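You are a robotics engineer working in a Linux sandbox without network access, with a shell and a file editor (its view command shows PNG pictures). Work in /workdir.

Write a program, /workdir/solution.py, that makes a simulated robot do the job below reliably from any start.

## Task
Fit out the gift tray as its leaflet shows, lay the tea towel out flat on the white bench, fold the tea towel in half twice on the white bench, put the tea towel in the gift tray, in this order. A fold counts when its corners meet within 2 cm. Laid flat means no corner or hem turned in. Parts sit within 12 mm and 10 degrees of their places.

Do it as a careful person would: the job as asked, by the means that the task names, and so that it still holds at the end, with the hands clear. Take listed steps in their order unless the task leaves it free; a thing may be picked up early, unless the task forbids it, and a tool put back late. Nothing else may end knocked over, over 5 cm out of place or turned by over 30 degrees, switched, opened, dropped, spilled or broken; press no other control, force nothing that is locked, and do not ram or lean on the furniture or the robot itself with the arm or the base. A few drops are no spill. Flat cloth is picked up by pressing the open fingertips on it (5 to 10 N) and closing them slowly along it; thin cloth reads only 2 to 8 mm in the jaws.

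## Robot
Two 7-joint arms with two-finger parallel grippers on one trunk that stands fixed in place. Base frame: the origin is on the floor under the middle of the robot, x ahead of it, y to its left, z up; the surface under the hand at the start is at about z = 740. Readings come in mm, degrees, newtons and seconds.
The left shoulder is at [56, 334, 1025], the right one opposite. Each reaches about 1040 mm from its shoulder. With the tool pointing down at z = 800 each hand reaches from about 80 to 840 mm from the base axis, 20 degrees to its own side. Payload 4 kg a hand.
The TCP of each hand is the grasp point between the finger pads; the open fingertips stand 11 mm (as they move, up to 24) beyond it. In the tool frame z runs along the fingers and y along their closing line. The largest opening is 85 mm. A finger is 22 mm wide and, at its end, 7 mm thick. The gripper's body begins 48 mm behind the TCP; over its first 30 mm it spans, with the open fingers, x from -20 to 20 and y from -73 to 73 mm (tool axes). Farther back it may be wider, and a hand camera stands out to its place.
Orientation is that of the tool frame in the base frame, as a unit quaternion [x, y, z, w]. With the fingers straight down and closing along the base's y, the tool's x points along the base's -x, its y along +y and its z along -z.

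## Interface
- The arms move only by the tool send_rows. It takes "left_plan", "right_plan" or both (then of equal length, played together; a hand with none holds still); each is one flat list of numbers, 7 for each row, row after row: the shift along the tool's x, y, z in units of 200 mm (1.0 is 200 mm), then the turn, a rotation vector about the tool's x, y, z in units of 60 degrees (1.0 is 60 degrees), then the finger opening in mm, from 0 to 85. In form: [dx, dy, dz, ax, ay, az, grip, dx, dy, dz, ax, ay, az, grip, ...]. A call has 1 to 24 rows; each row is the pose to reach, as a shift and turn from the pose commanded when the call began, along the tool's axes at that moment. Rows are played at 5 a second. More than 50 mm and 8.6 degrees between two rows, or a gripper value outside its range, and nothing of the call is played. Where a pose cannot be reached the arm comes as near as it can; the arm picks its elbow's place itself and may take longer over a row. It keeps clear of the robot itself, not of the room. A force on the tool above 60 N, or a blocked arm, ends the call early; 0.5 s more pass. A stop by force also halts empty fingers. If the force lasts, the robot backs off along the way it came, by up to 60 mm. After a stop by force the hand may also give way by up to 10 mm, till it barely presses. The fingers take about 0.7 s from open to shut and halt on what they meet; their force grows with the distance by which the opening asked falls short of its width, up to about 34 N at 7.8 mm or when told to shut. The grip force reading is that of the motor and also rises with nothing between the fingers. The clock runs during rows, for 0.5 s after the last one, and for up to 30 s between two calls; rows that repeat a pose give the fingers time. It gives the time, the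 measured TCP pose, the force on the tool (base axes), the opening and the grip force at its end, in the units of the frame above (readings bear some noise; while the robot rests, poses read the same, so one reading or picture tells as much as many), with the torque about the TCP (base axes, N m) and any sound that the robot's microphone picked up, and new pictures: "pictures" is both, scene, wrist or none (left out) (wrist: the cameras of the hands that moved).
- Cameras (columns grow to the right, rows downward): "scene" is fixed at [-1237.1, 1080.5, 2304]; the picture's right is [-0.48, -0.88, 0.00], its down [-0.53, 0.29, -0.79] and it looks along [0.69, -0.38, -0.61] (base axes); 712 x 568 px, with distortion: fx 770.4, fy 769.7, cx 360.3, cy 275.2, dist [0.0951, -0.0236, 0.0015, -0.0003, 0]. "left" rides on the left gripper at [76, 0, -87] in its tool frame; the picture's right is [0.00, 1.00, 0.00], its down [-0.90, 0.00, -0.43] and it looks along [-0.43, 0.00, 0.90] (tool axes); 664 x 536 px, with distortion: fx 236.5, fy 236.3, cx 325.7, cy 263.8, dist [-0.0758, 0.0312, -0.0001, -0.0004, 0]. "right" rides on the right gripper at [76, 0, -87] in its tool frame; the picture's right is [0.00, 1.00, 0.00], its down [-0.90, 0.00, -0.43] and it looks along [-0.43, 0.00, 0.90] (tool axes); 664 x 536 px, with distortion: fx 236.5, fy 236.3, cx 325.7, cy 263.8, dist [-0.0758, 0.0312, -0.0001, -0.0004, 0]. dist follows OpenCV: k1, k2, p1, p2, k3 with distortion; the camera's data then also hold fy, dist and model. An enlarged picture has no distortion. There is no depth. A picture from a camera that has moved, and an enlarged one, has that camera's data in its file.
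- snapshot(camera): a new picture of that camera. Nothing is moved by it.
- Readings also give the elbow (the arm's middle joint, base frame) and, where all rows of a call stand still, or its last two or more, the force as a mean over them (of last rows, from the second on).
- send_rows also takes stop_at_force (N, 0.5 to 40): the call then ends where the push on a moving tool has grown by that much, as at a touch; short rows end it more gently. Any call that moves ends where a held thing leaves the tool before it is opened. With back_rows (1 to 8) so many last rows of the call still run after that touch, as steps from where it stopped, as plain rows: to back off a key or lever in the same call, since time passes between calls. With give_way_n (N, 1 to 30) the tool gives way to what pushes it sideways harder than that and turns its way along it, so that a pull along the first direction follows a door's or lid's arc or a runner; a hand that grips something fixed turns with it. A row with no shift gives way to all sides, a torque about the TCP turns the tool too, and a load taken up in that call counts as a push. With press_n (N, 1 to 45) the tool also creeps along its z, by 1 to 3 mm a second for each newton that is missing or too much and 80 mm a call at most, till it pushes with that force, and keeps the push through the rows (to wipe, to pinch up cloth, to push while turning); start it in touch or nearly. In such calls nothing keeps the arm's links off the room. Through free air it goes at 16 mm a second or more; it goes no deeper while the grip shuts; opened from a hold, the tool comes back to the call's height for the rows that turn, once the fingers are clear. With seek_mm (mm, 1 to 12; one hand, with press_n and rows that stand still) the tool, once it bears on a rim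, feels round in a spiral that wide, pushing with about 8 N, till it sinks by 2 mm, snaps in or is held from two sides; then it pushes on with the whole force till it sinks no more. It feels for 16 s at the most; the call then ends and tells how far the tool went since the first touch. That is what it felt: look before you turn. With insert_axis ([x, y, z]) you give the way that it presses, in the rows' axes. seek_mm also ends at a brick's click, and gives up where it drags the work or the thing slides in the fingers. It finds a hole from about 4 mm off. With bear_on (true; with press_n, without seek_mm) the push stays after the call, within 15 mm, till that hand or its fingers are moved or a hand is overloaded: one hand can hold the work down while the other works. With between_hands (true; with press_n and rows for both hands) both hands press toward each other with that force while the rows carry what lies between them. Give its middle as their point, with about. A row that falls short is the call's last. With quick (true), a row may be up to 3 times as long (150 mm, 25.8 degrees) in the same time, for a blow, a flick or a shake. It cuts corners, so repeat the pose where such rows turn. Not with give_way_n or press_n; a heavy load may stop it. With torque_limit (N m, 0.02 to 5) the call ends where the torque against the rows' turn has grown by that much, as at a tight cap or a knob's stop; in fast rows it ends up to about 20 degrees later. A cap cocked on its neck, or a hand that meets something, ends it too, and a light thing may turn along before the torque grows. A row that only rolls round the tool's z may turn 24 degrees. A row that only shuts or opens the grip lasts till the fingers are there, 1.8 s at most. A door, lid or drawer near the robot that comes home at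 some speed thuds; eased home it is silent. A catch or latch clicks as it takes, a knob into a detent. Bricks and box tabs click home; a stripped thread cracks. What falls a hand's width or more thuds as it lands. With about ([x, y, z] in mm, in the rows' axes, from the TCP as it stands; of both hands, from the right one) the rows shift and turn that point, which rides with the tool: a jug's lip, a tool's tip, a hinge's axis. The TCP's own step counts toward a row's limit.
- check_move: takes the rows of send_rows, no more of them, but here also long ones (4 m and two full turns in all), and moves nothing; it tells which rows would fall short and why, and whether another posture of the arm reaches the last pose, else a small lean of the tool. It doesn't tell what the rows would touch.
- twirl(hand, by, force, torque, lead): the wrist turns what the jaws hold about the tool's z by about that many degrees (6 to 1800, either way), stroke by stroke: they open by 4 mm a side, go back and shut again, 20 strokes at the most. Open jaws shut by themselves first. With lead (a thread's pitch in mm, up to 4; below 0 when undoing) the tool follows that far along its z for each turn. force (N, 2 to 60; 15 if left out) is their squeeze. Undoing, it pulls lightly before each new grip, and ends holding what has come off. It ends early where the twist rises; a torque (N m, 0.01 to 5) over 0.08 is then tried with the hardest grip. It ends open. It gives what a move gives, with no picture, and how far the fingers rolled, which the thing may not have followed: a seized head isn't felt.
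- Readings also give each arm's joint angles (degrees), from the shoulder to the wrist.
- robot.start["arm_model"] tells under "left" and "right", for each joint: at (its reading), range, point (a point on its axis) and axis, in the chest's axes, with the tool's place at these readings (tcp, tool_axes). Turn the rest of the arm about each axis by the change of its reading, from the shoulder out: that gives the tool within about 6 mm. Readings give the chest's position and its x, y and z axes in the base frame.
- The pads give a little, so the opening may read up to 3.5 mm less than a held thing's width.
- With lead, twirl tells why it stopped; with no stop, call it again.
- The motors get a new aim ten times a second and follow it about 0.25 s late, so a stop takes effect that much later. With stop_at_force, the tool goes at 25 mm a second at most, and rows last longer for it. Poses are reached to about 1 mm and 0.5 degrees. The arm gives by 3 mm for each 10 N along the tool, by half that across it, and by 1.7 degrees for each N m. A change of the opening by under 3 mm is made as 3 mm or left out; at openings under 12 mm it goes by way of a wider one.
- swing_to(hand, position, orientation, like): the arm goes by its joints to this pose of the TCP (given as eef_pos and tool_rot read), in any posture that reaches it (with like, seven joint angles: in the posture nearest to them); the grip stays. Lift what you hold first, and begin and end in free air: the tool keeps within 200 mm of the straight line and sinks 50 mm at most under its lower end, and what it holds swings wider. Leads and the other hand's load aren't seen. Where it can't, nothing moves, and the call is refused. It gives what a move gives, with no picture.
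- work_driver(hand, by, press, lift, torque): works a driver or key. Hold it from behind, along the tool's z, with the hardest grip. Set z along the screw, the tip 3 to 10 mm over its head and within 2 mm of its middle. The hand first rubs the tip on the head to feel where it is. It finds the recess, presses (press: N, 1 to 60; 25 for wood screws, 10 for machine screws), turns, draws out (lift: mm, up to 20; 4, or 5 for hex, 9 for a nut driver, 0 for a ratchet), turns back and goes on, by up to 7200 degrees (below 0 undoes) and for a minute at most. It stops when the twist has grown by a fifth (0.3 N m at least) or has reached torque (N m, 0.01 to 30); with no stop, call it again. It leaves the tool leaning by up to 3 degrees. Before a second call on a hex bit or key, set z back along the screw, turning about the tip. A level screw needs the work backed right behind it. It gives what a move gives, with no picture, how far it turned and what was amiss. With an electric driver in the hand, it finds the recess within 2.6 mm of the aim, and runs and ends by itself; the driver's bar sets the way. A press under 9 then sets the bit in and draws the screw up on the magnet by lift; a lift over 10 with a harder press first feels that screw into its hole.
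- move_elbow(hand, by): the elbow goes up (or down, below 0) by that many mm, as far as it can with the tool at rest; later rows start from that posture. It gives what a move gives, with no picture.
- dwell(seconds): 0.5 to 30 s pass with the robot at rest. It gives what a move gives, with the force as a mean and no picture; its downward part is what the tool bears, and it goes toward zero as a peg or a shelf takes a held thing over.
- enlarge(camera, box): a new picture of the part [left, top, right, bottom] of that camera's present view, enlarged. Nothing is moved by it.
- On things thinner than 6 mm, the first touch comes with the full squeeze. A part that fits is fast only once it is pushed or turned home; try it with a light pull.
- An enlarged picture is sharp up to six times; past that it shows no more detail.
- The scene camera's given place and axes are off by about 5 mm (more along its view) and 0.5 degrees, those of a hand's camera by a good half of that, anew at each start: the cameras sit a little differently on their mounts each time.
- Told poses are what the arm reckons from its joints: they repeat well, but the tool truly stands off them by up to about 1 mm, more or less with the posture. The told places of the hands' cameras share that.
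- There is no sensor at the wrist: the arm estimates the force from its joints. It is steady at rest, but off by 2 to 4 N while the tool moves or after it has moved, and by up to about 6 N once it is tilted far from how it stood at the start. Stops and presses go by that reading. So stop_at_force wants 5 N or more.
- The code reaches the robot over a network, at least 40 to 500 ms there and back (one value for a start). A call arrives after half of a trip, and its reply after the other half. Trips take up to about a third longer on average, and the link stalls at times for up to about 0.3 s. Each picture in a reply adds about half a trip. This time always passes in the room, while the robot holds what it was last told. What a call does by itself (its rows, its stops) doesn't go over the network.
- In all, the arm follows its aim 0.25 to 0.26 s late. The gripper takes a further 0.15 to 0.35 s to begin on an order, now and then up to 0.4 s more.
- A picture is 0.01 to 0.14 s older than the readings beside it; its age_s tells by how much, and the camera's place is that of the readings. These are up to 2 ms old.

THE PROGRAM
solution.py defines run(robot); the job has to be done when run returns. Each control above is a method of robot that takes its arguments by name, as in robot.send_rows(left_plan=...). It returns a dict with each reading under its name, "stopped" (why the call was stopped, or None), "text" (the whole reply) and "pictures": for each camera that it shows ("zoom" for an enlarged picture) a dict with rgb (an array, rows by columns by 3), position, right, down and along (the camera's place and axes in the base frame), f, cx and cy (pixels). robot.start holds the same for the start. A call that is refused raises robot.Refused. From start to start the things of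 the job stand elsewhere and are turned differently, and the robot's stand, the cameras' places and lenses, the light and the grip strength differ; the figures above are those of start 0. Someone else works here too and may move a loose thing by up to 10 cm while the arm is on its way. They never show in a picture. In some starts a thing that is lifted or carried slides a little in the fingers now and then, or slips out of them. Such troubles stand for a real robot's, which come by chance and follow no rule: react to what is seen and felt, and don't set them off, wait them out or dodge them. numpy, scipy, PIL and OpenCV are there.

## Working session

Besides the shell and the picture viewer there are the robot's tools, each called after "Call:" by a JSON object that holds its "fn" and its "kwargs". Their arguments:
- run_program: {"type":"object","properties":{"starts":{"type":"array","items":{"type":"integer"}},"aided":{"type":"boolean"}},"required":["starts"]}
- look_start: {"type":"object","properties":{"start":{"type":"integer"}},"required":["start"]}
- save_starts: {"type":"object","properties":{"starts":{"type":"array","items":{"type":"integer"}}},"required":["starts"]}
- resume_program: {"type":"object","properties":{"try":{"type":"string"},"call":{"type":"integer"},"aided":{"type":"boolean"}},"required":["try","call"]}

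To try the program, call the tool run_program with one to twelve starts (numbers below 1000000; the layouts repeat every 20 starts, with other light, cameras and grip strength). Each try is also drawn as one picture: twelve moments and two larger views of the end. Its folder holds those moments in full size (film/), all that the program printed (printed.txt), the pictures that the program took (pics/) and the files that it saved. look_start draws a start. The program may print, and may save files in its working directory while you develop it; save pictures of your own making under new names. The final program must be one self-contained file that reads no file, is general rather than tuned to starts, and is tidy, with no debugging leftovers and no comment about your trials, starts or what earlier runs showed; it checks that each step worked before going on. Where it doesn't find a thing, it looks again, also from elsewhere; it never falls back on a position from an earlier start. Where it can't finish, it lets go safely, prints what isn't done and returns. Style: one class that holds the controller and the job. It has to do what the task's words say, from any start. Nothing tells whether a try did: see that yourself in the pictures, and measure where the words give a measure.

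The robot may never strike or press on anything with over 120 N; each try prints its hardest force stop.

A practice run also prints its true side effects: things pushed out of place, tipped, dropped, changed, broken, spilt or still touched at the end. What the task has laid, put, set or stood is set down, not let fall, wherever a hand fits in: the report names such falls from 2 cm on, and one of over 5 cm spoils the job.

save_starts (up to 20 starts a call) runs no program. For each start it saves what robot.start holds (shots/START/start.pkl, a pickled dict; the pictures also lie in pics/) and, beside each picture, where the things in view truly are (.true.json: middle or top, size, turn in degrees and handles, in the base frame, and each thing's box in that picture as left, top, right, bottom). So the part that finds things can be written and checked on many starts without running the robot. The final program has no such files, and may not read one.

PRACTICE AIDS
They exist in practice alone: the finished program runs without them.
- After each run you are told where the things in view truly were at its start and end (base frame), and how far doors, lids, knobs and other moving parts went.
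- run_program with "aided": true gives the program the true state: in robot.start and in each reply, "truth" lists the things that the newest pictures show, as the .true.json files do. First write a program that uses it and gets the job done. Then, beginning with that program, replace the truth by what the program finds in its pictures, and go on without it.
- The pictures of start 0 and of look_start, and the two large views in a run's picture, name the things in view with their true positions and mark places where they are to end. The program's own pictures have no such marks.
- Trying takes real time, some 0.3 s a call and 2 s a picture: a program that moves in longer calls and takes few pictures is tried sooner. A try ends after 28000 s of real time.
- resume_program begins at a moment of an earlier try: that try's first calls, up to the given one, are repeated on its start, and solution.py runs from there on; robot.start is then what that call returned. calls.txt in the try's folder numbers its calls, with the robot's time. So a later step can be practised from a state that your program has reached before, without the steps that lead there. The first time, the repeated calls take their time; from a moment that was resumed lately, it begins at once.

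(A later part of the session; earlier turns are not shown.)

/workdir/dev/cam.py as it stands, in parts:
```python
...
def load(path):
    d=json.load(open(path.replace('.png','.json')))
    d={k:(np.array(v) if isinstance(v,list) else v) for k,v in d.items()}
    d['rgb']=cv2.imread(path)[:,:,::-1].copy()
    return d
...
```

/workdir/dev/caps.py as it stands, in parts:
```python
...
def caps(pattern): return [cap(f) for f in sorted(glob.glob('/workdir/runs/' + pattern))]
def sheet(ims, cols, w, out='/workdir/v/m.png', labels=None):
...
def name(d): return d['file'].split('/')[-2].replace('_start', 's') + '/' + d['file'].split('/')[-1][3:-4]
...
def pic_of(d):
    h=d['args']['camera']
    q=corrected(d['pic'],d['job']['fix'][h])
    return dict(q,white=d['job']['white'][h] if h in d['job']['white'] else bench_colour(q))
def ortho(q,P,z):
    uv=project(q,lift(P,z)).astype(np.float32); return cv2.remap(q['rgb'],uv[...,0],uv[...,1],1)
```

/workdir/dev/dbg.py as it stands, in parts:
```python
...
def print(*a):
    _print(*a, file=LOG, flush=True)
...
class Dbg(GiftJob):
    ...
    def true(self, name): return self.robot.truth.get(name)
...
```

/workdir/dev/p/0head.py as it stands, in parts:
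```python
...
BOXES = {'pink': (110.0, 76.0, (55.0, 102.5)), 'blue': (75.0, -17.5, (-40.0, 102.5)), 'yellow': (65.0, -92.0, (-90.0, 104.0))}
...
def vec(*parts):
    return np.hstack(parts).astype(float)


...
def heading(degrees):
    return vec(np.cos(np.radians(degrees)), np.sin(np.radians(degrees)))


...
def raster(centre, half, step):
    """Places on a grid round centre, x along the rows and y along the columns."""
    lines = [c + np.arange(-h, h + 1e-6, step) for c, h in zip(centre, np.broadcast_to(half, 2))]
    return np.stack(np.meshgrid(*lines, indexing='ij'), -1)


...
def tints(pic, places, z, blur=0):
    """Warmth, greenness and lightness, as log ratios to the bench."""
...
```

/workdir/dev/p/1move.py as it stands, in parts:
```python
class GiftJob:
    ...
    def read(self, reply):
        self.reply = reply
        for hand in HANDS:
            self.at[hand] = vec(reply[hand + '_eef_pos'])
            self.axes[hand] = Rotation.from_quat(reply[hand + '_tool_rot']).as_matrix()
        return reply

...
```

```bash
cd /workdir/dev; cat base.py e8.py e11.py e20.py e21.py t10.py; ls ../runs | tail -30
```

```text
import time, pickle, json
import cv2
import numpy as np
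from scipy.spatial.transform import Rotation as Rot
np.set_printoptions(precision=1, suppress=True, linewidth=200)
UP = np.array([0, 0, 1.0])
def V(*a): return np.array(a, float)
def unit(v):
    v = np.asarray(v, float); return v / max(np.linalg.norm(v), 1e-9)
def down(yaw=0.0, lean=0.0, roll=0.0):
    """Tool pointing down, turned by yaw about the vertical; lean tips the fingers forward (away from the camera side)."""
    return (Rot.from_euler('z', yaw, degrees=True) * Rot.from_euler('y', 180 - lean, degrees=True)* Rot.from_euler('x', roll, degrees=True)).as_matrix()

class Base:
    def __init__(self, robot):
        self.robot = robot
        self.p, self.R, self.grip = {}, {}, {}
        self.note(robot.start)
        for h in ('left', 'right'):
            self.grip[h] = min(85.0, robot.start[h + '_grip_width']) * (robot.start[h + '_grip_width'] > 12)
        self.n = 0
    def note(self, r):
        self.last = r
        if 'truth' in r: self.truth = r['truth']
        if 'left_eef_pos' in r:
            self.state = r
            for h in ('left', 'right'):
                self.p[h] = np.array(r[h + '_eef_pos'], float)
                self.R[h] = Rot.from_quat(r[h + '_tool_rot']).as_matrix()
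        return r
    def thing(self, name):
        c = [t for t in self.truth if t['name'] == name and 'centre' in t]
        return c[0] if c else None
    def play(self, paths, **kw):
        """paths: hand -> list of (p, R, grip)."""
        n = max(len(v) for v in paths.values())
        r = None
        for i in range(0, n, 24):
            plans = {}
            for h, path in paths.items():
                path = list(path) + [path[-1]] * (n - len(path))
                rows = []
                for p, R, g in path[i:i + 24]:
                    rows += list(self.R[h].T @ (p - self.p[h]) / 200) + list(Rot.from_matrix(self.R[h].T @ R).as_rotvec(degrees=True) / 60) + [float(np.clip(g, 0, 85))]
                    self.grip[h] = g
                plans[h + '_plan'] = [float(x) for x in rows]
            r = self.note(self.robot.send_rows(pictures='none', **plans, **kw))
            if r['stopped']:
                print('  stopped:', r['stopped'][:80]); break
            if i + 24 < n and any(np.linalg.norm(self.p[h] - path[min(i + 23, len(path) - 1)][0]) > 9 for h, path in paths.items()):
                print('  fell short'); break
        return r
    def move(self, goals, step=40.0, turn=7.0, hold=0, **kw):
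        """goals: hand -> list of waypoints (p, R, grip), None keeps; same count per hand."""
        paths = {h: [] for h in goals}
        cur = {h: (self.p[h], self.R[h], self.grip[h]) for h in goals}
        for k in range(max(len(v) for v in goals.values())):
            nxt = {}
            for h, w in goals.items():
                w = w[min(k, len(w) - 1)]
                w = tuple(w) + (None,) * (3 - len(w))
                nxt[h] = tuple(c if x is None else (np.asarray(x, float)) for c, x in zip(cur[h], w))
            n = 1
            for h in goals:
                rv = Rot.from_matrix(cur[h][1].T @ nxt[h][1]).magnitude() * 57.3
                n = max(n, int(np.ceil(np.linalg.norm(nxt[h][0] - cur[h][0]) / step)), int(np.ceil(rv / turn)))
            for h in goals:
                rv = Rot.from_matrix(cur[h][1].T @ nxt[h][1]).as_rotvec()
                for i in range(1, n + 1):
                    s = i / n
                    paths[h].append((cur[h][0] + s * (nxt[h][0] - cur[h][0]), cur[h][1] @ Rot.from_rotvec(s * rv).as_matrix(), float(nxt[h][2])))
            cur = nxt
        for h in goals: paths[h] += [paths[h][-1]] * hold
        r = self.play(paths, **kw)
        for h in goals:
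            e = np.linalg.norm(self.p[h] - cur[h][0])
            if e > 5 and not kw: print('  short', h, round(e, 1), self.p[h], cur[h][0], r['text'].split('t: ')[0][:300])
        return r
    def go(self, h, p=None, R=None, g=None, **kw):
        return self.move({h: [(p, R, g)]}, **kw)
    def snap(self, cam):
        r = self.note(self.robot.snapshot(camera=cam))
        return r['pictures'][cam]
    def zoom(self, cam, box):
        r = self.note(self.robot.enlarge(camera=cam, box=[int(b) for b in box]))
        return r['pictures']['zoom']
    def show(self, tag, h):
        s = self.state
        print(tag, 't', s['t'], h, self.p[h], 'F', s[h + '_wrist_force'], 'w', s[h + '_grip_width'], 'gf', s[h + '_grasp_force'], 'q', s[h + '_joint angles'], 'real', round(time.time() - T0))
    def towel(self):
        t = self.thing('tea towel')
        if t: print('   towel', np.array(t['own_corners'],int).tolist(), t['lies_open'], 'top', t['top_z'])
        return t
T0 = time.time()
SH = {'left': V(60, 330, 1025), 'right': V(60, -330, 1025)}
def fits(h, p, R):
    w = p - 310 * R[:, 2] - SH[h]
    d = np.linalg.norm(w)
    if not 262 < d < 712: return False
    a = (421 ** 2 - 314 ** 2 + d * d) / (2 * d)
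    u = w / d
    e = a * u + np.sqrt(max(421 ** 2 - a * a, 0)) * unit(UP - u[2] * u)
    return unit(w - e) @ R[:, 2] > np.cos(np.radians(108))
def at(h, tip, yaw, lean0=0.0):
    """Pose that puts the fingertips at tip, leaning as little off lean0 as reach allows."""
    for dl in sorted(range(-80, 81, 2), key=abs):
        R = down(yaw, lean0 + dl)
        p = tip - 23.5 * R[:, 2]
        if fits(h, p, R): return p, R
    print('no reach', h, tip, yaw)
    R = down(yaw, lean0)
    return tip - 23.5 * R[:, 2], R
LOG = open('log.txt', 'w')
_print = print
def print(*a):
    _print(*a, file=LOG, flush=True)
YAW = {'left': 90, 'right': -90}
class Exp(Base):
    def tip(self, h): return self.p[h] + 23.5 * self.R[h][:, 2]
    def show(self, tag, h):
        s = self.state
        print(tag, 't', s['t'], h[0], self.tip(h).round(), 'F', s[h + '_wrist_force'], 'w', s[h + '_grip_width'], 'gf', s[h + '_grasp_force'])
    def pinch(self, spots, opening=30, steps=3, press=7, z=740):
        up = {}
        for h, (xy, yaw) in spots.items():
            p, R = at(h, V(xy[0], xy[1], z + 8), yaw)
            p = p + UP * 11 * abs(R[2, 0])
            up[h] = [(p + UP * 90, R, opening), (p, R, opening)]
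        self.move(up)
        r = self.play({h: [(self.p[h], self.R[h], opening)] * 4 + [(self.p[h], self.R[h], g) for g in np.linspace(opening, 0, steps + 1)[1:]] + [(self.p[h], self.R[h], 0)] for h in spots}, press_n=press)
        for h in spots: self.show('pinched', h)
    def top(self, x, y, z=1130, h='left', box=None):
        self.go(h, *at(h, V(x, y, z - 24), 0, 0), 85)
        return self.zoom(h, box or [140, 20, 520, 310])
    def carry(self, ways, yaw=None, **kw):
        yaw = yaw or YAW
        return self.move({h: [at(h, V(*w), yaw[h]) for w in ws] for h, ws in ways.items()}, **kw)
    def corners(self):
        c = np.array(self.towel()['own_corners'])
        print('     d01 d12 d23 d30 d02 d13', [int(np.linalg.norm(c[i] - c[j])) for i, j in ((0, 1), (1, 2), (2, 3), (3, 0), (0, 2), (1, 3))])
        return c
    def release(self, hands, g=30):
        self.move({h: [(None, None, g), (self.p[h] + UP * 15,), (self.p[h] + UP * 110,)] for h in hands})
def pose(tip, yaw, lean=0, roll=0):
    R = down(yaw, lean, roll); return V(*tip) - 23.5 * R[:, 2], R
class Exp2(Exp):
    def pinch2(self, spots, opening=46, press=7, z=740):
        up = {}
        for h, (xy, yaw, lean) in spots.items():
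            p, R = pose((xy[0], xy[1], z + 2), yaw, lean)
            p = p + UP * 11 * abs(R[2, 0]) - 6 * R[:, 2]
            up[h] = [(p + UP * 70, R, opening), (p, R, opening)]
        self.move(up)
        self.play({h: [(self.p[h], self.R[h], opening)] * 4 + [(self.p[h], self.R[h], g) for g in np.linspace(opening, 0, 4)[1:]] + [(self.p[h], self.R[h], 0)] for h in spots}, press_n=press)
        for h in spots: self.show('pinched', h); print('    ', self.state[h + '_joint angles'], self.state[h + '_elbow'])
    def wipe(self, spots, press=6):
        """spots: hand -> (from, to, yaw, lean, roll)."""
        self.move({h: [pose((*s[0], 820), *s[2:]) + (0,), pose((*s[0], 750), *s[2:])] for h, s in spots.items()})
        n = int(max(np.linalg.norm(s[1] - s[0]) for s in spots.values()) / 12) + 2
        rows = {h: [(self.p[h], self.R[h], 0)] * 4 + [(self.p[h] + V(*(s[1] - s[0]) * k, 0), self.R[h], 0) for k in np.linspace(0, 1, n)[1:]] for h, s in spots.items()}
        self.play(rows, press_n=press)
        for h in spots: self.show('wiped', h)
        self.move({h: [(self.p[h] + UP * 70,)] for h in spots})
def reach(g):
    """How far the fingertips stand beyond the TCP at opening g."""
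    return np.interp(g, [0, 20, 40, 60, 85], [23.5, 22.8, 21, 17.7, 11])
def lowtip(xyz, yaw, roll, g):
    """Pose with the outer edge of the lower fingertip at xyz."""
    R = down(yaw, 0, roll)
    s = -np.sign(R[2, 1])
    return V(*xyz) - reach(g) * R[:, 2] - s * (g / 2 + 7) * R[:, 1], R, g
class Job(Exp):
    def both(self, way, yl, yr, **k): return self.carry({'right': [(x, yr, z) for x, z in way], 'left': [(x, yl, z) for x, z in way]}, **k)
    def view(self):
        self.carry({'right': [(400, 0, 950)], 'left': [(400, 420, 1080)]})
        self.zoom('left', [170, 0, 490, 290]); return self.corners()
    def wipe(self, spots, ends, press=6):
        self.move({h: [at(h, V(*s, 830), YAW[h]) + (0,), at(h, V(*s, 748), YAW[h])] for h, s in spots.items()})
        n = int(max(np.linalg.norm(ends[h] - spots[h]) for h in spots) / 12) + 2
        rows = {h: [(self.p[h], self.R[h], 0)] * 4 + [(self.p[h] + V(*(ends[h] - spots[h]) * s, 0), self.R[h], 0) for s in np.linspace(0, 1, n)[1:]] for h in spots}
        self.play(rows, press_n=press)
        for h in spots: self.show('wiped', h)
        self.move({h: [(self.p[h] + UP * 110,)] for h in spots})
    def run(self):
        X, Y = 185, 155
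        self.show('start', 'left'); self.show('start', 'right')
        d = np.linalg.norm(self.tip('left') - self.tip('right')) / 2
        yl, yr = Y + 238 + d, Y + 238 - d
        self.both([(X + 330, 1070)], yl, yr, step=30, hold=3)
        self.snap('scene'); self.corners()
        self.both([(X + 320, 1035), (X + 250, 1000), (X + 10, 790), (X - 35, 765)], yl, yr, step=25)
        self.show('end', 'left'); self.show('end', 'right')
        self.snap('scene'); self.corners()
        self.release(self.p, 40)
        c = self.view()
        far = c[np.argsort(c[:, 0])[2:]]; far = far[np.argsort(far[:, 1])]
        spots = {'right': far[0, :2] + V(-13, 16), 'left': far[1, :2] + V(-13, -16)}
        self.wipe(spots, {h: V(X + 320, s[1]) for h, s in spots.items()})
        self.view()
def run(robot):
    Job(robot).run()
class Job(Exp2):
    def view(self, y=400, yaw=90):
        self.move({'right': [pose((400, -50, 950), -90)], 'left': [pose((400, y, 1080), yaw)]})
        self.zoom('left', [200, 20, 460, 250]); return self.corners()
    def run(self):
        self.go('left', *pose((500, 330, 950), 10))
        self.go('right', *pose((260, 230, 900), 0))
        self.wipe({'right': (V(232, 290), V(232, 250), 0), 'left': (V(492, 290), V(492, 250), 0)})
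        self.snap('scene'); c = self.corners()
        mn, mf = c[3, 1] - 214, c[0, 1] - 216
        self.pinch2({'right': ((c[3, 0] + 19, mn), 0, 0), 'left': ((c[0, 0] - 19, mf), 0, 0)})
        m = mn
        def way(pts, **k):
            self.move({'right': [pose((c[3, 0] + 18, m + dy, 740 + z), 0, 0, r) for dy, z, r in pts], 'left': [pose((c[0, 0] - 18, m + dy, 740 + z), 0, 0, 0) for dy, z, r in pts]}, step=25, **k)
        way([(0, 60, -10), (50, 245, -25)], hold=2)
        self.snap('scene'); self.corners()
        way([(10, 200, -20), (-140, 60, -5), (-165, 12, 0)])
        self.corners()
        self.move({h: [(None, None, 18), (self.p[h] + V(0, -10, 15),), (self.p[h] + V(0, -12, 110),)] for h in self.p})
        self.view(380)
def run(robot):
    Job(robot).run()
class Job(Exp2):
    def run(self):
        self.go('left', *pose((400, 300, 950), 180), 46); self.move({'left': [pose((380, 380, 900), 270)], 'right': [pose((380, 150, 900), -90)]})
        yl, yr, m = 355, 190, 361
        self.pinch2({'right': ((m, yr), -90, 0), 'left': ((m, yl), 270, 0)})
        d = (yl - yr) / 2 + 1.5; cy = (yl + yr) / 2
        def pair(x, y, z, a, r=0):
            u = V(-np.sin(np.radians(a)), np.cos(np.radians(a)), 0) * d
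            return {'left': pose(V(x, y, 740 + z) + u, 270 + a, 0, r), 'right': pose(V(x, y, 740 + z) - u, -90 + a, 0, r)}
        def run(pts, **k): self.move({h: [pair(*p)[h] for p in pts] for h in self.p}, step=25, **k)
        tx, ty = 381, 20; Y = ty + 135
        run([(m, cy, 190, 0)], hold=1)
        run([(m + (tx - m) * s, cy + (Y + 100 - cy) * s, 190, -90 * s) for s in np.linspace(0, 1, 7)[1:]] + [(tx, Y + 380, 160, -90, 45)], hold=1)
        self.zoom('scene', [230, 190, 400, 340]); self.corners()
        run([(tx, Y + 260, 115, -90, 45), (tx, Y + 180, 55, -90, 45), (tx, Y + 130, 12, -90, 45)], hold=1)
        self.zoom('scene', [250, 170, 420, 320]); self.corners()
        self.move({h: [(self.p[h] + UP * 8, None, 20), (self.p[h] + UP * 8 - 30 * self.R[h][:, 2],), (self.p[h] + V(0, -30, 110),)] for h in self.p})
        self.zoom('left', [200, 100, 460, 330]); self.corners(); print(self.towel()['corners'])
def run(robot):
    Job(robot).run()
class Job(Exp2):
    def run(self):
        tx, ty = 381, 20; G = 46; cx = 378; ye = 267; r = 50; d = 82; Y = ty + 135
        S = {'left': 1, 'right': -1}
        def low(y, z, g): return {h: lowtip((cx + S[h] * d, y, z), 180 * S[h], r, g) for h in S}
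        def pair(x, y, z, r): return {h: pose((x + S[h] * (d + 1), y, 740 + z), 180 * S[h], 0, r) for h in S}
        def run(ps, **k): self.move({h: [p[h] for p in ps] for h in S}, **k)
        run([low(ye - 12, 790, G)], hold=1)
        run([low(ye - 12, 741, G)], step=15, hold=1)
        for h in S: self.show('down', h)
        run([low(ye + 35, 740.5, G)], step=10, hold=1)
        self.zoom('left', [226, 170, 426, 330]); self.corners()
        self.play({h: [low(ye + 35, 741, g)[h] for g in (36, 26, 16, 0, 0)] for h in S})
        for h in S: self.show('shut', h)
        self.zoom('left', [226, 170, 426, 330]); self.corners()
        run([pair(cx, ye + 60, 70, 35), pair(cx, ye + 60, 205, 10)], step=25, hold=1)
        self.zoom('scene', [270, 160, 440, 310]); self.corners()
        run([pair(tx, Y + 40, 205, 10), pair(tx, ty + 90, 170, 10), pair(tx, ty - 10, 110, 15), pair(tx, ty - 60, 65, 20), pair(tx, ty - 98, 22, 20)], step=25, hold=1)
        self.zoom('left', [226, 170, 426, 330]); self.corners()
        self.move({h: [(self.p[h] + UP * 4, None, 18), (self.p[h] + UP * 4 - 25 * self.R[h][:, 2],), (self.p[h] + V(0, -15, 110),)] for h in self.p})
        self.move({'left': [pose((400, 300, 1050), 180)], 'right': [pose((320, -12, 1050), -180)]})
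        self.zoom('right', [200, 50, 460, 310]); self.corners()
def run(robot):
    Job(robot).run()
from caps import *
ims=[];lab=[]
def foot(q,tr):
    P=raster(tr+(150,330),(170,230),2); T=tints(q,P,740)
    dark=np.nan_to_num(ndimage.gaussian_filter1d(T[...,2],1.0,axis=0,order=2)).clip(0,0.012)/0.012
    rows=np.arange(15,P.shape[0]-15); sl,S=straight_edge(dark,P,rows)
    i,j=np.unravel_index(np.argmax(S),S.shape)
    prof=S[max(i-1,0):i+2].max(0)
    return P,dark,sl[i],P[rows[j],0,0],S[i,j],prof,rows
for d in caps('035_start*/cap*heap*')+caps('03[67]*/cap001*'):
    w=bench_colour(caps(d['file'].split('/')[-2]+('/cap*parts*' if '035' in d['file'] else '/cap001*'))[0]['pic'])
    q=dict(d['pic'],white=w); tr=vec(d['truth']['gift tray']['centre'][:2]); lf=d['truth']['gift set leaflet']
    P,dark,s,x,sc,prof,rows=foot(q,tr)
    st=-np.tan(np.radians(lf['yaw']+90)); xt=lf['centre'][0]+st*(tr[1]+330-lf['centre'][1])
    print(name(d)[:6],'slant %.2f/%.2f'%(s,st),'x-xt %.0f'%((x-xt)/np.hypot(1,st)),'sc %.2f'%sc,'ly %d'%(lf['centre'][1]-tr[1]),end=' | ' if len(ims)%3!=2 else '\n')
    ims.append(dark[::-1,::-1]*255); lab.append(name(d)[:6])
sheet(ims,6,260,labels=lab)
035_start0
035_start1
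035_start10
035_start12
035_start15
035_start16
035_start18
035_start2
035_start4
035_start5
035_start7
035_start9
036_start11
036_start13
036_start14
036_start6
036_start7
036_start8
037_start26
037_start27
037_start31
037_start34
037_start37
037_start39
039_start40
039_start42
039_start44
039_start55
039_start56
039_start57
```

View /workdir/start0/pics/000_scene.png

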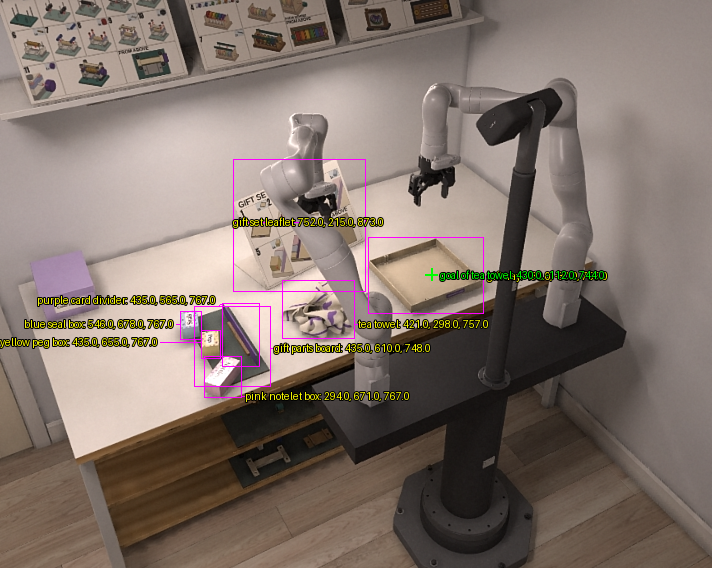

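```bash
cd /workdir/dev; ls ../runs/039_start*/cap*look* | sed 's/.*runs\///' | tr '\n' ' '; cat > t12.py <<'E'
from caps import *
D=caps('039_start[45][0256]/cap*look*')
ims=[];lab=[]
for d in D:
    q=pic_of(d); j=d['job']; P=raster((j['edge']+170,j['side']+250),(230,380),1.5)
    ims.append(ortho(q,P,744)[::-1,::-1]); lab.append(name(d))
sheet(ims[:24],4,400,labels=lab)
E
python3 t12.py
```

```text
039_start40/cap025_look.pkl 039_start40/cap026_look.pkl 039_start40/cap027_look.pkl 039_start40/cap028_look.pkl 039_start40/cap029_look.pkl 039_start40/cap031_look.pkl 039_start40/cap033_look.pkl 039_start42/cap060_look.pkl 039_start42/cap061_look.pkl 039_start42/cap062_look.pkl 039_start42/cap063_look.pkl 039_start42/cap064_look.pkl 039_start42/cap066_look.pkl 039_start42/cap068_look.pkl 039_start44/cap040_look.pkl 039_start44/cap041_look.pkl 039_start44/cap042_look.pkl 039_start44/cap043_look.pkl 039_start44/cap044_look.pkl 039_start44/cap046_look.pkl 039_start44/cap048_look.pkl 039_start55/cap025_look.pkl 039_start55/cap026_look.pkl 039_start55/cap027_look.pkl 039_start55/cap028_look.pkl 039_start55/cap029_look.pkl 039_start55/cap031_look.pkl 039_start55/cap033_look.pkl 039_start56/cap025_look.pkl 039_start56/cap026_look.pkl 039_start56/cap027_look.pkl 039_start56/cap028_look.pkl 039_start56/cap029_look.pkl 039_start56/cap031_look.pkl 039_start56/cap033_look.pkl 039_start57/cap027_look.pkl 039_start57/cap028_look.pkl 039_start57/cap029_look.pkl 039_start57/cap030_look.pkl 039_start57/cap031_look.pkl 039_start57/cap033_look.pkl 039_start57/cap035_look.pkl 
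```

View /workdir/v/m.png

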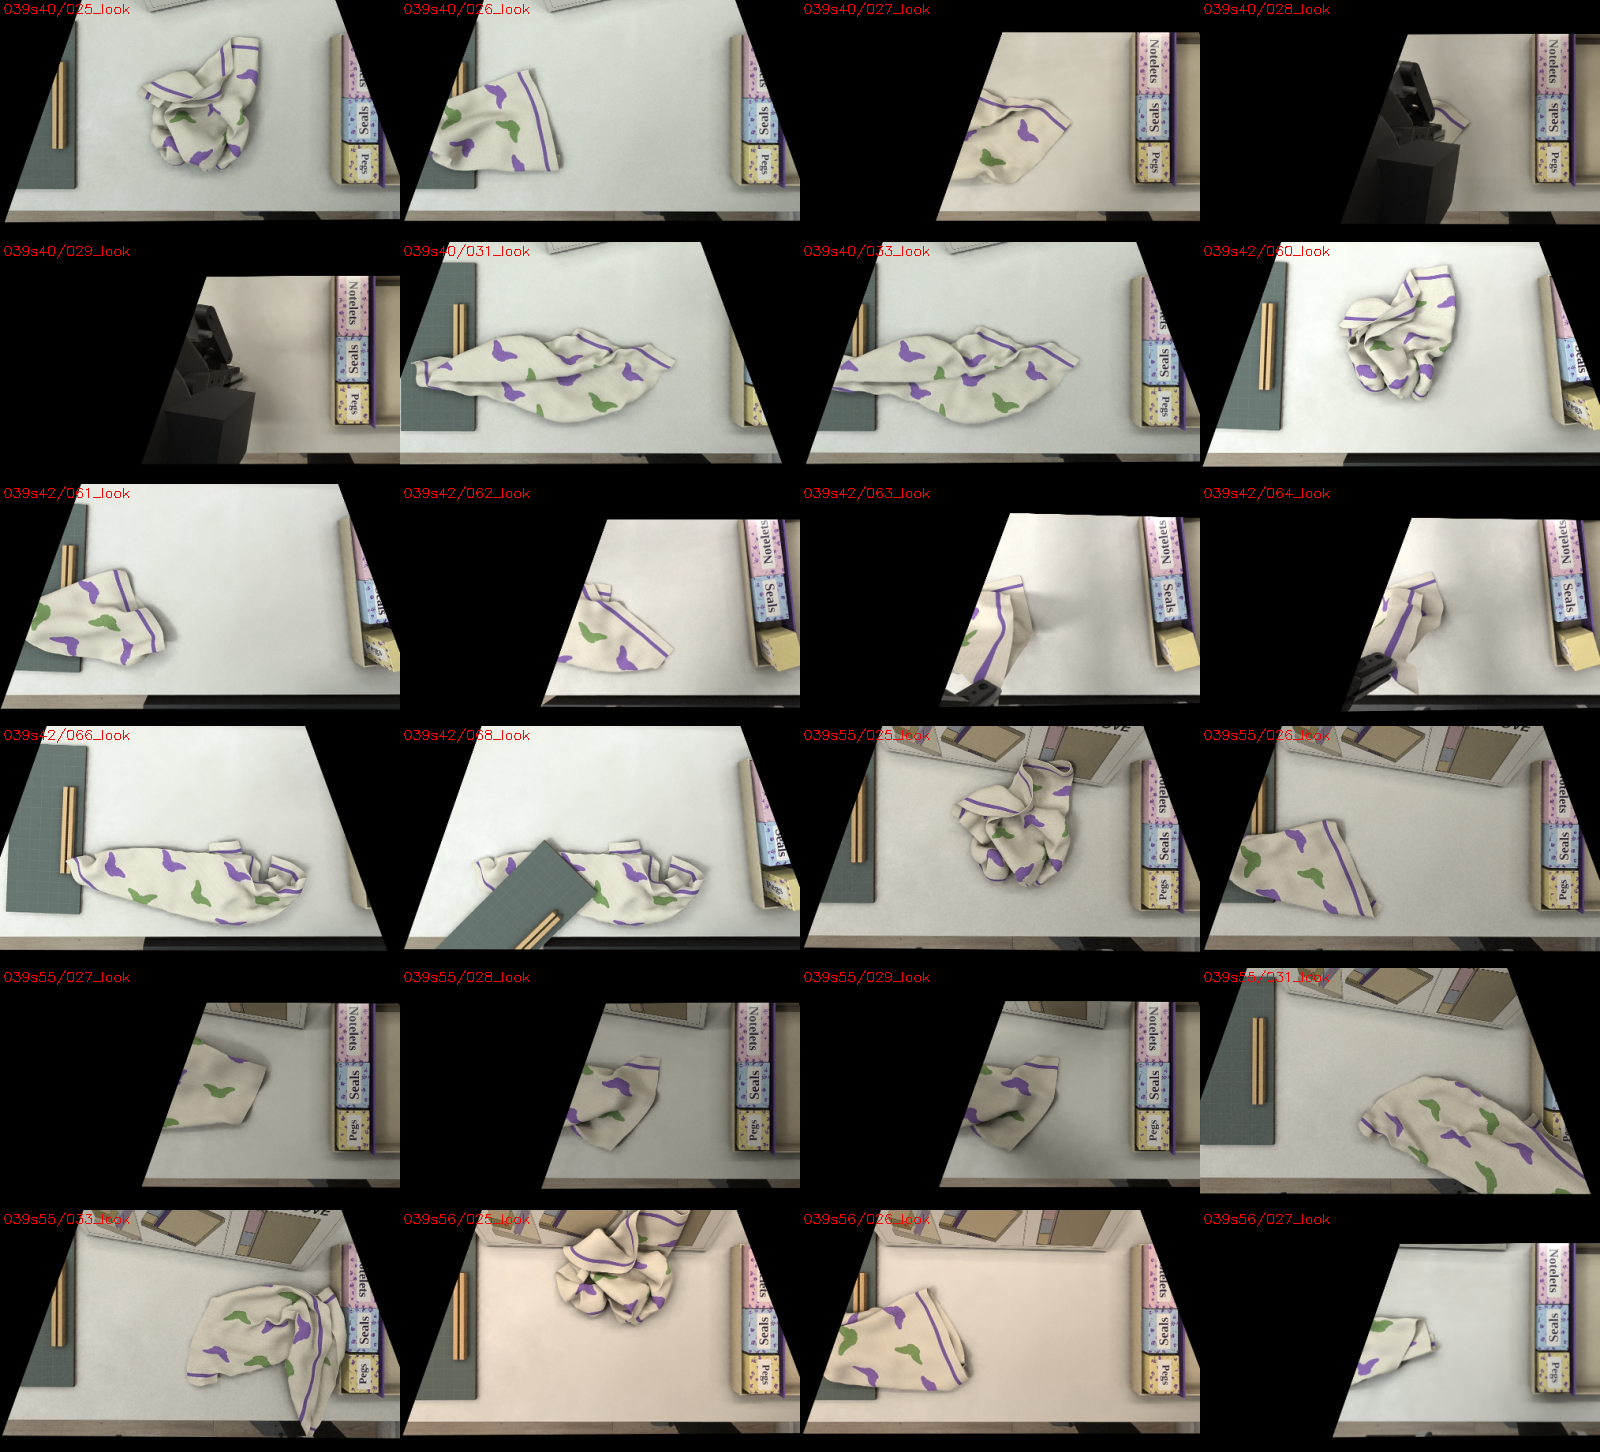

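```bash
cd /workdir/dev; cat > t13.py <<'E'
import json,glob,numpy as np
for s in range(20):
    T={}
    for f in glob.glob('/workdir/shots/%d/pics/*.true.json'%s):
        j=json.load(open(f)); j=j if isinstance(j,list) else j.get('things',j)
        for t in j:
            if 'centre' in t: T[t['name']]=t
    tr=T['gift tray']['centre']; X=tr[0]-195; Y=tr[1]+135; lf=T['gift set leaflet']; b=T['gift parts board']; tw=T['tea towel']
    st=-np.tan(np.radians(lf['yaw']+90))
    print(s,'tx,ty',int(tr[0]),int(tr[1]),'leaf x %d y %d slant %.2f'%(lf['centre'][0]-X,lf['centre'][1]-Y,st),np.array(lf['size'],int),'board',int(b['centre'][0]-X),int(b['centre'][1]-Y),b['yaw'],'towel',(np.array(tw['own_corners'])-(X,Y,740)).astype(int).tolist())
print(lf,b,tw)
E
python3 t13.py
cat > t12.py <<'E'
from caps import *
D=caps('039_start4[024]/cap*look*')+caps('039_start5[567]/cap*look*')
D=[D[i] for i in (0,1,2,5,7,9,12,14,19,21,23,26,28,29,35,37)]
ims=[];lab=[]
for d in D:
    q=pic_of(d); j=d['job']; P=raster((j['edge']+170,j['side']+250),(230,380),1.5)
    T=np.nan_to_num(tints(q,P,744,1.2))[::-1,::-1]
    ims.append(((T[...,0]+0.7*T[...,1]+0.04)/0.14*255)); lab.append(name(d))
sheet(ims[:24],4,400,labels=lab)
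E
python3 t12.py
```

```text
0 tx,ty 430 -80 leaf x 517 y 160 slant -0.23 [420 193 265] board 200 555 -90.0 towel [[144, 319, 1], [76, 190, 1], [312, 195, 1], [220, 367, 1]]
1 tx,ty 380 -130 leaf x 489 y 238 slant 0.21 [420 193 265] board 200 555 -90.0 towel [[246, 311, 1], [171, 188, 1], [392, 196, 24], [307, 342, 1]]Traceback (most recent call last):
  File "/workdir/dev/t13.py", line 8, in <module>
    tr=T['gift tray']['centre']; X=tr[0]-195; Y=tr[1]+135; lf=T['gift set leaflet']; b=T['gift parts board']; tw=T['tea towel']
                                                              ~^^^^^^^^^^^^^^^^^^^^
KeyError: 'gift set leaflet'
```

View /workdir/v/m.png

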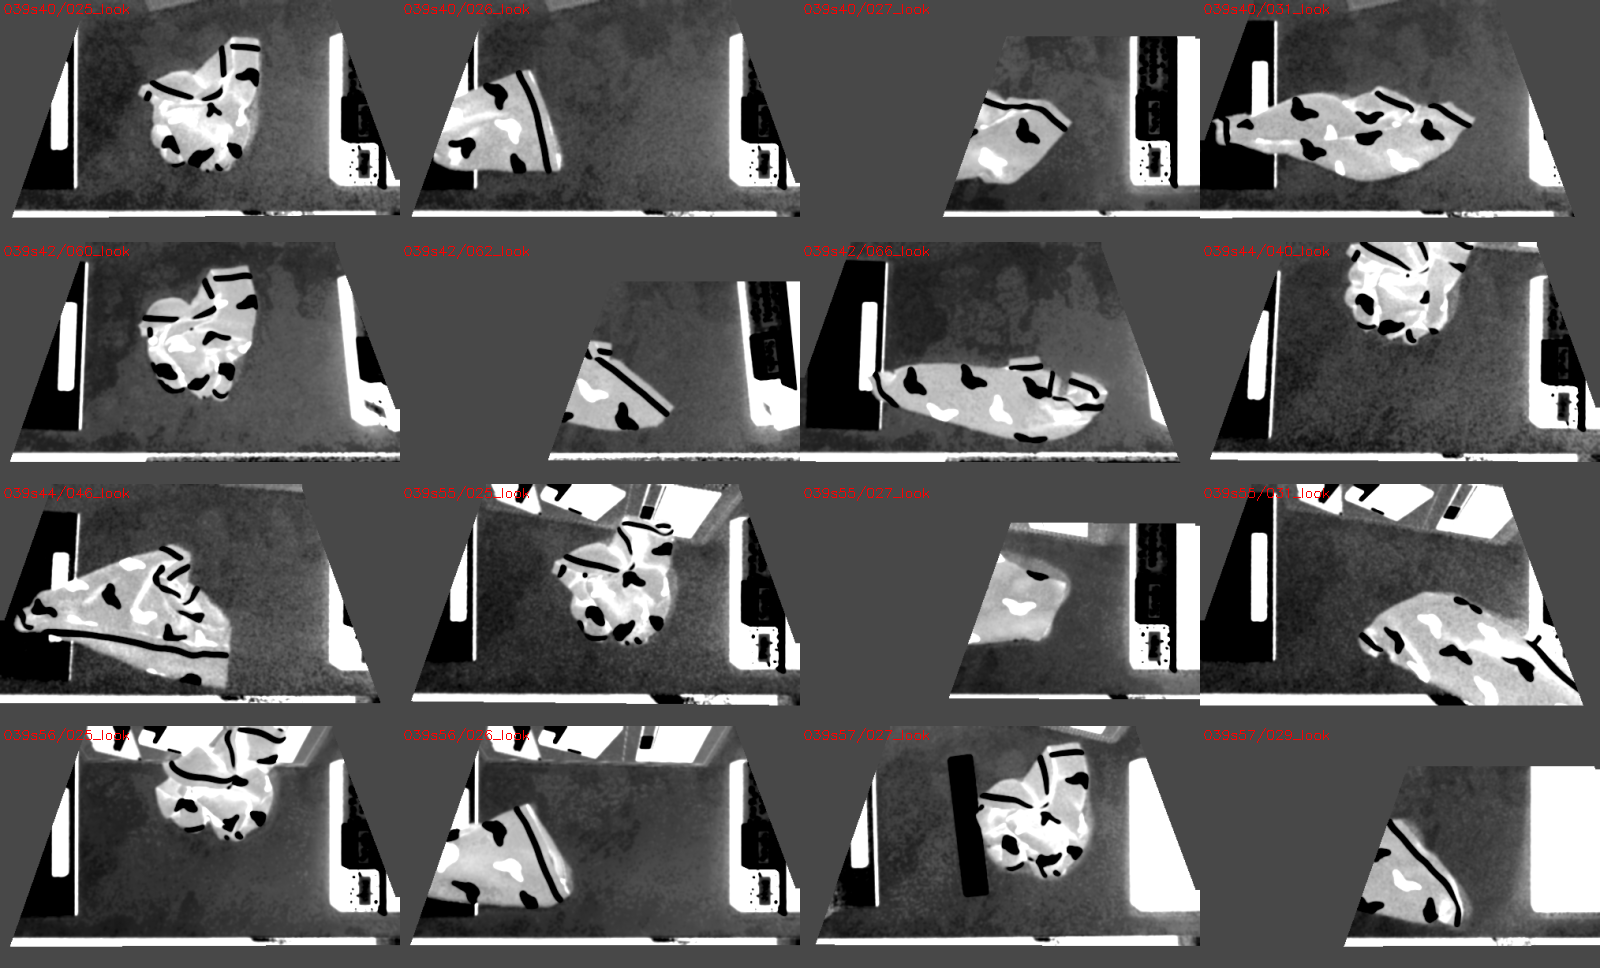

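```bash
cd /workdir/dev; cat > t13.py <<'E'
import json,glob,numpy as np,pickle
L={}
for f in sorted(glob.glob('/workdir/runs/03[5-9]_start*/cap00[12]*.pkl')):
    s=int(f.split('start')[1].split('/')[0])%20
    L.setdefault(s,{}).update(pickle.load(open(f,'rb'))['truth'])
for s in range(20):
    T={}
    for f in glob.glob('/workdir/shots/%d/pics/*.true.json'%s):
        j=json.load(open(f)); j=j if isinstance(j,list) else j.get('things',j)
        for t in j:
            if 'centre' in t: T[t['name']]=t
    T={**L.get(s,{}),**T}
    tr=T['gift tray']['centre']; X=tr[0]-195; Y=tr[1]+135; lf=T.get('gift set leaflet'); b=T['gift parts board']; tw=T['tea towel']
    if not lf: print(s,'no leaflet'); continue
    a=np.radians(lf['yaw']+90); u=np.array([-np.sin(a),np.cos(a)]); n=np.array([np.cos(a),np.sin(a)])
    f=np.array(lf['centre'][:2])-(X,Y)-n*105
    print(s,int(tr[0]),int(tr[1]),'foot',(f-210*u).astype(int),(f+210*u).astype(int),'board',int(b['centre'][0]-X),int(b['centre'][1]-Y),b['yaw'],'heap',(np.array(tw['centre'])-(X,Y,740)).astype(int).tolist())
print(lf,b,tw)
E
python3 t13.py
```

```text
0 430 -80 foot [461 -68] [367 340] board 200 555 -90.0 heap [186, 243, 17]
1 380 -130 foot [342  54] [429 465] board 200 555 -90.0 heap [278, 234, 18]
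2 380 -30 foot [370 -37] [363 382] board 204 541 -92.0 heap [214, 253, 17]
3 380 20 foot [364  34] [423 450] board 205 543 -90.0 heap [291, 271, 20]
4 430 -80 foot [ 358 -101] [394 317] board 187 558 -93.0 heap [312, 242, 21]
5 480 -80 foot [383 -24] [449 389] board 200 548 -89.0 heap [311, 244, 19]
6 380 -130 foot [452 -72] [337 330] board 200 555 -90.0 heap [294, 256, 20]
7 380 -130 foot [ 375 -106] [375 314] board 200 555 -90.0 heap [326, 212, 21]
8 430 -130 foot [352  16] [330 436] board 193 554 -84.0 heap [244, 267, 22]
9 380 20 foot [339  28] [398 444] board 203 541 -92.0 heap [227, 229, 14]
10 380 -30 foot [424 -45] [337 365] board 218 533 -82.0 heap [321, 232, 24]
11 480 -80 foot [ 426 -158] [404 261] board 211 571 -87.0 heap [278, 250, 15]
12 430 -130 foot [343 -27] [402 388] board 189 554 -91.0 heap [307, 256, 20]
13 430 -130 foot [440 -50] [381 365] board 200 550 -95.0 heap [260, 281, 17]
14 380 -130 foot [377 -62] [413 356] board 209 567 -89.0 heap [287, 261, 15]
15 480 20 foot [260  58] [340 471] board 221 558 -90.0 heap [204, 213, 19]
16 430 -30 foot [316  47] [323 467] board 200 555 -90.0 heap [283, 214, 26]
17 430 -130 foot [358  34] [459 442] board 217 558 -89.0 heap [222, 182, 18]
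18 380 -130 foot [ 368 -134] [375 285] board 229 566 -82.0 heap [206, 260, 18]
19 380 -30 foot [390   1] [383 421] board 216 554 -94.0 heap [227, 254, 19]
{'name': 'gift set leaflet', 'centre': [677.0, 318.0, 873.0], 'size': [420.0, 193.0, 265.0], 'yaw': -89.0, 'tilt': 0, 'foot_top_z': [740.0, 1005.0], 'box': [61, 275, 396, 504]} {'name': 'gift parts board', 'centre': [401.0, 659.0, 748.0], 'size': [140.0, 320.0, 16.0], 'yaw': -94.0, 'tilt': 0, 'foot_top_z': [740.0, 756.0], 'box': [398, 34, 564, 268]} {'name': 'tea towel', 'centre': [412.0, 359.0, 759.0], 'corners': [[302.0, 399.0, 747.0], [359.0, 281.0, 765.0], [561.0, 302.0, 750.0], [429.0, 489.0, 744.0]], 'top_z': 807.0, 'own_corners': [[363.0, 431.0, 741.0], [307.0, 296.0, 741.0], [541.0, 321.0, 741.0], [429.0, 489.0, 744.0]], 'lies_open': 0.27, 'box': [209, 97, 357, 270]}
```

```bash
cd /workdir/dev; cat > t14.py <<'E'
from caps import *
N={'pink':'pink notelet box','blue':'blue seal box','yellow':'yellow peg box'}
R={c:[] for c in N}; F=[];W=[]
for d in caps('039_start*/cap*findbox*')+caps('039_start*/cap*measurebox*')+caps('039_start*/cap*boxseated*'):
    q=pic_of(d)
    for c,n in N.items():
        t=d['truth'].get(n)
        if not t or t['tilt']>2: continue
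        L=BOXES[c][0]; g=raster((0,0),(L/2-4,21),1); a=t['yaw'] if t['size'][0]>t['size'][1] else t['yaw']+90
        P=vec(t['centre'][:2])+g[...,:1]*heading(a)+g[...,1:]*heading(a+90)
        T=tints(q,P,787,0.6)
        if np.isfinite(T).all():
            T=T.reshape(-1,3); k=T[:,2]>np.percentile(T[:,2],50); R[c].append([*np.median(T[k],0),(T[:,2]<np.median(T[k,2])-0.25).mean(), 'findbox' in d['file']])
    tr=vec(d['truth']['gift tray']['centre'][:2]); T=tints(q,raster(tr+(0,-40),60,3),744).reshape(-1,3)
    if np.isfinite(T).all(): F.append(np.median(T,0))
    T=tints(q,raster(tr+(-215,300),(10,100),3),740).reshape(-1,3)
    if np.isfinite(T).all(): W.append(np.percentile(T,20,axis=0))
np.set_printoptions(precision=2)
for c in R: print(c,len(R[c]),np.percentile(R[c],[0,10,50,90,100],axis=0).T[:4].round(2).tolist())
print('floor',np.percentile(F,[0,10,50,90,100],axis=0).T.round(2).tolist()); print('off bench',np.percentile(W,[0,10,50,90,100],axis=0).T.round(2).tolist())
E
python3 t14.py; grep -h "pinch\|length\|trail" ../runs/039_start4[04]/log.txt | cut -c1-150 | head -40
```

```text
pink 12 [[-0.02, -0.01, 0.0, 0.01, 0.01], [-0.08, -0.06, -0.05, -0.02, -0.01], [0.02, 0.03, 0.15, 0.22, 0.31], [0.12, 0.13, 0.17, 0.25, 0.32]]
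blue 22 [[-0.13, -0.11, -0.09, -0.03, -0.02], [-0.02, -0.01, -0.01, -0.01, 0.0], [-0.01, 0.03, 0.13, 0.27, 0.33], [0.15, 0.17, 0.19, 0.22, 0.31]]
yellow 34 [[-0.02, -0.01, 0.02, 0.06, 0.38], [-0.01, -0.0, 0.01, 0.01, 0.13], [-0.07, 0.0, 0.18, 0.29, 0.32], [0.01, 0.15, 0.17, 0.21, 0.38]]
floor [[0.13, 0.14, 0.14, 0.15, 0.15], [0.02, 0.02, 0.02, 0.03, 0.03], [-0.15, -0.14, -0.11, -0.09, -0.09]]
off bench [[-0.08, -0.07, -0.01, 0.08, 0.1], [-0.04, -0.04, -0.04, -0.01, -0.01], [-2.4, -2.34, -2.21, -1.02, -0.5]]
#93 t185 pinch ({l:([346. 298.] 180)} 60) -> True
#95 t195 trail () -> True
length 255 tip 2
#101 t213 pinch ({l:([330.5 395.4] 270)} 30) -> True
#104 t226 trail () -> True
length 459 tip 0
#112 t247 pinch ({l:([401.4 184. ] 270)} 30) -> False
#113 t248 trail () -> False
length 17 tip 0
#121 t275 pinch ({l:([397.6 186.8] 270)} 30) -> True
#123 t277 trail () -> True
length 14 tip 0
#130 t293 pinch ({l:([395.8 191.4] 270)} 30) -> True
#132 t303 pinch ({r:([395.8 191.4] -90)} 30) -> False
#142 t329 pinch ({l:([378. 387.] 180)} 30) -> False
#126 t248 pinch ({l:([472. 296.] 180)} 60) -> True
#128 t258 trail () -> True
length 248 tip 3
#134 t272 pinch ({l:([394.5 396. ] 270)} 30) -> True
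#137 t285 trail () -> True
length 443 tip 1
#145 t304 pinch ({l:([422.5 200.9] 270)} 30) -> True
#146 t306 trail () -> False
length 18 tip 1
#153 t321 pinch ({l:([420.1 200.3] 270)} 30) -> False
#154 t322 trail () -> False
length 23 tip 1
#161 t347 pinch ({l:([421.9 195.9] 270)} 30) -> True
#163 t352 pinch ({r:([421.9 195.9] -90)} 30) -> True
#174 t379 pinch ({l:([398. 438.] 180)} 30) -> True
```

```bash
cd /workdir/dev; python3 - <<'E'
s=open('t14.py').read()
s=s.replace("T=T.reshape(-1,3); k=T[:,2]>np.percentile(T[:,2],50);","T=T[(np.abs(g[...,1])>15)|(np.abs(g[...,0])>L/2-9)]; k=T[:,2]>np.percentile(T[:,2],40);")
s=s.replace("print('floor'","print(np.array(R['yellow'])[:,:2].round(2).tolist()); print('floor'")
open('t14.py','w').write(s)
E
python3 t14.py; python3 - <<'E'
import sys; sys.path.insert(0,'/workdir/dev')
from caps import *
D=caps('039_start42/cap*findbox*')[2:4]+caps('039_start44/cap*findbox*')[2:4]
print([name(d) for d in D])
sheet([d['pic']['rgb'] for d in D],2,664,labels=[name(d) for d in D])
E
```

```text
pink 12 [[0.01, 0.02, 0.04, 0.04, 0.05], [-0.13, -0.12, -0.12, -0.1, -0.1], [-0.03, 0.0, 0.09, 0.16, 0.25], [0.03, 0.06, 0.1, 0.16, 0.2]]
blue 22 [[-0.26, -0.25, -0.25, -0.22, -0.15], [-0.02, -0.02, -0.01, -0.01, 0.01], [-0.06, -0.03, 0.07, 0.19, 0.24], [0.07, 0.09, 0.11, 0.16, 0.24]]
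yellow 34 [[-0.0, 0.19, 0.25, 0.35, 0.38], [-0.01, 0.06, 0.07, 0.12, 0.13], [-0.16, -0.09, 0.09, 0.19, 0.3], [0.01, 0.06, 0.09, 0.13, 0.56]]
[[0.2, 0.06], [0.2, 0.06], [0.2, 0.07], [0.21, 0.07], [0.21, 0.07], [0.18, 0.07], [0.21, 0.06], [0.24, 0.08], [0.0, 0.0], [0.38, 0.13], [0.35, 0.12], [0.25, 0.07], [0.24, 0.07], [0.25, 0.07], [0.23, 0.06], [0.28, 0.08], [0.26, 0.08], [0.28, 0.08], [0.25, 0.08], [0.25, 0.07], [0.25, 0.07], [0.22, 0.07], [0.19, 0.08], [0.22, 0.07], [0.35, 0.12], [0.32, 0.12], [0.35, 0.12], [0.32, 0.12], [0.31, 0.12], [-0.0, -0.01], [0.14, 0.04], [0.36, 0.12], [0.34, 0.12], [0.33, 0.12]]
floor [[0.13, 0.14, 0.14, 0.15, 0.15], [0.02, 0.02, 0.02, 0.03, 0.03], [-0.15, -0.14, -0.11, -0.09, -0.09]]
off bench [[-0.08, -0.07, -0.01, 0.08, 0.1], [-0.04, -0.04, -0.04, -0.01, -0.01], [-2.4, -2.34, -2.21, -1.02, -0.5]]
['039s42/021_findbox', '039s42/025_findbox', '039s44/021_findbox', '039s44/025_findbox']
```

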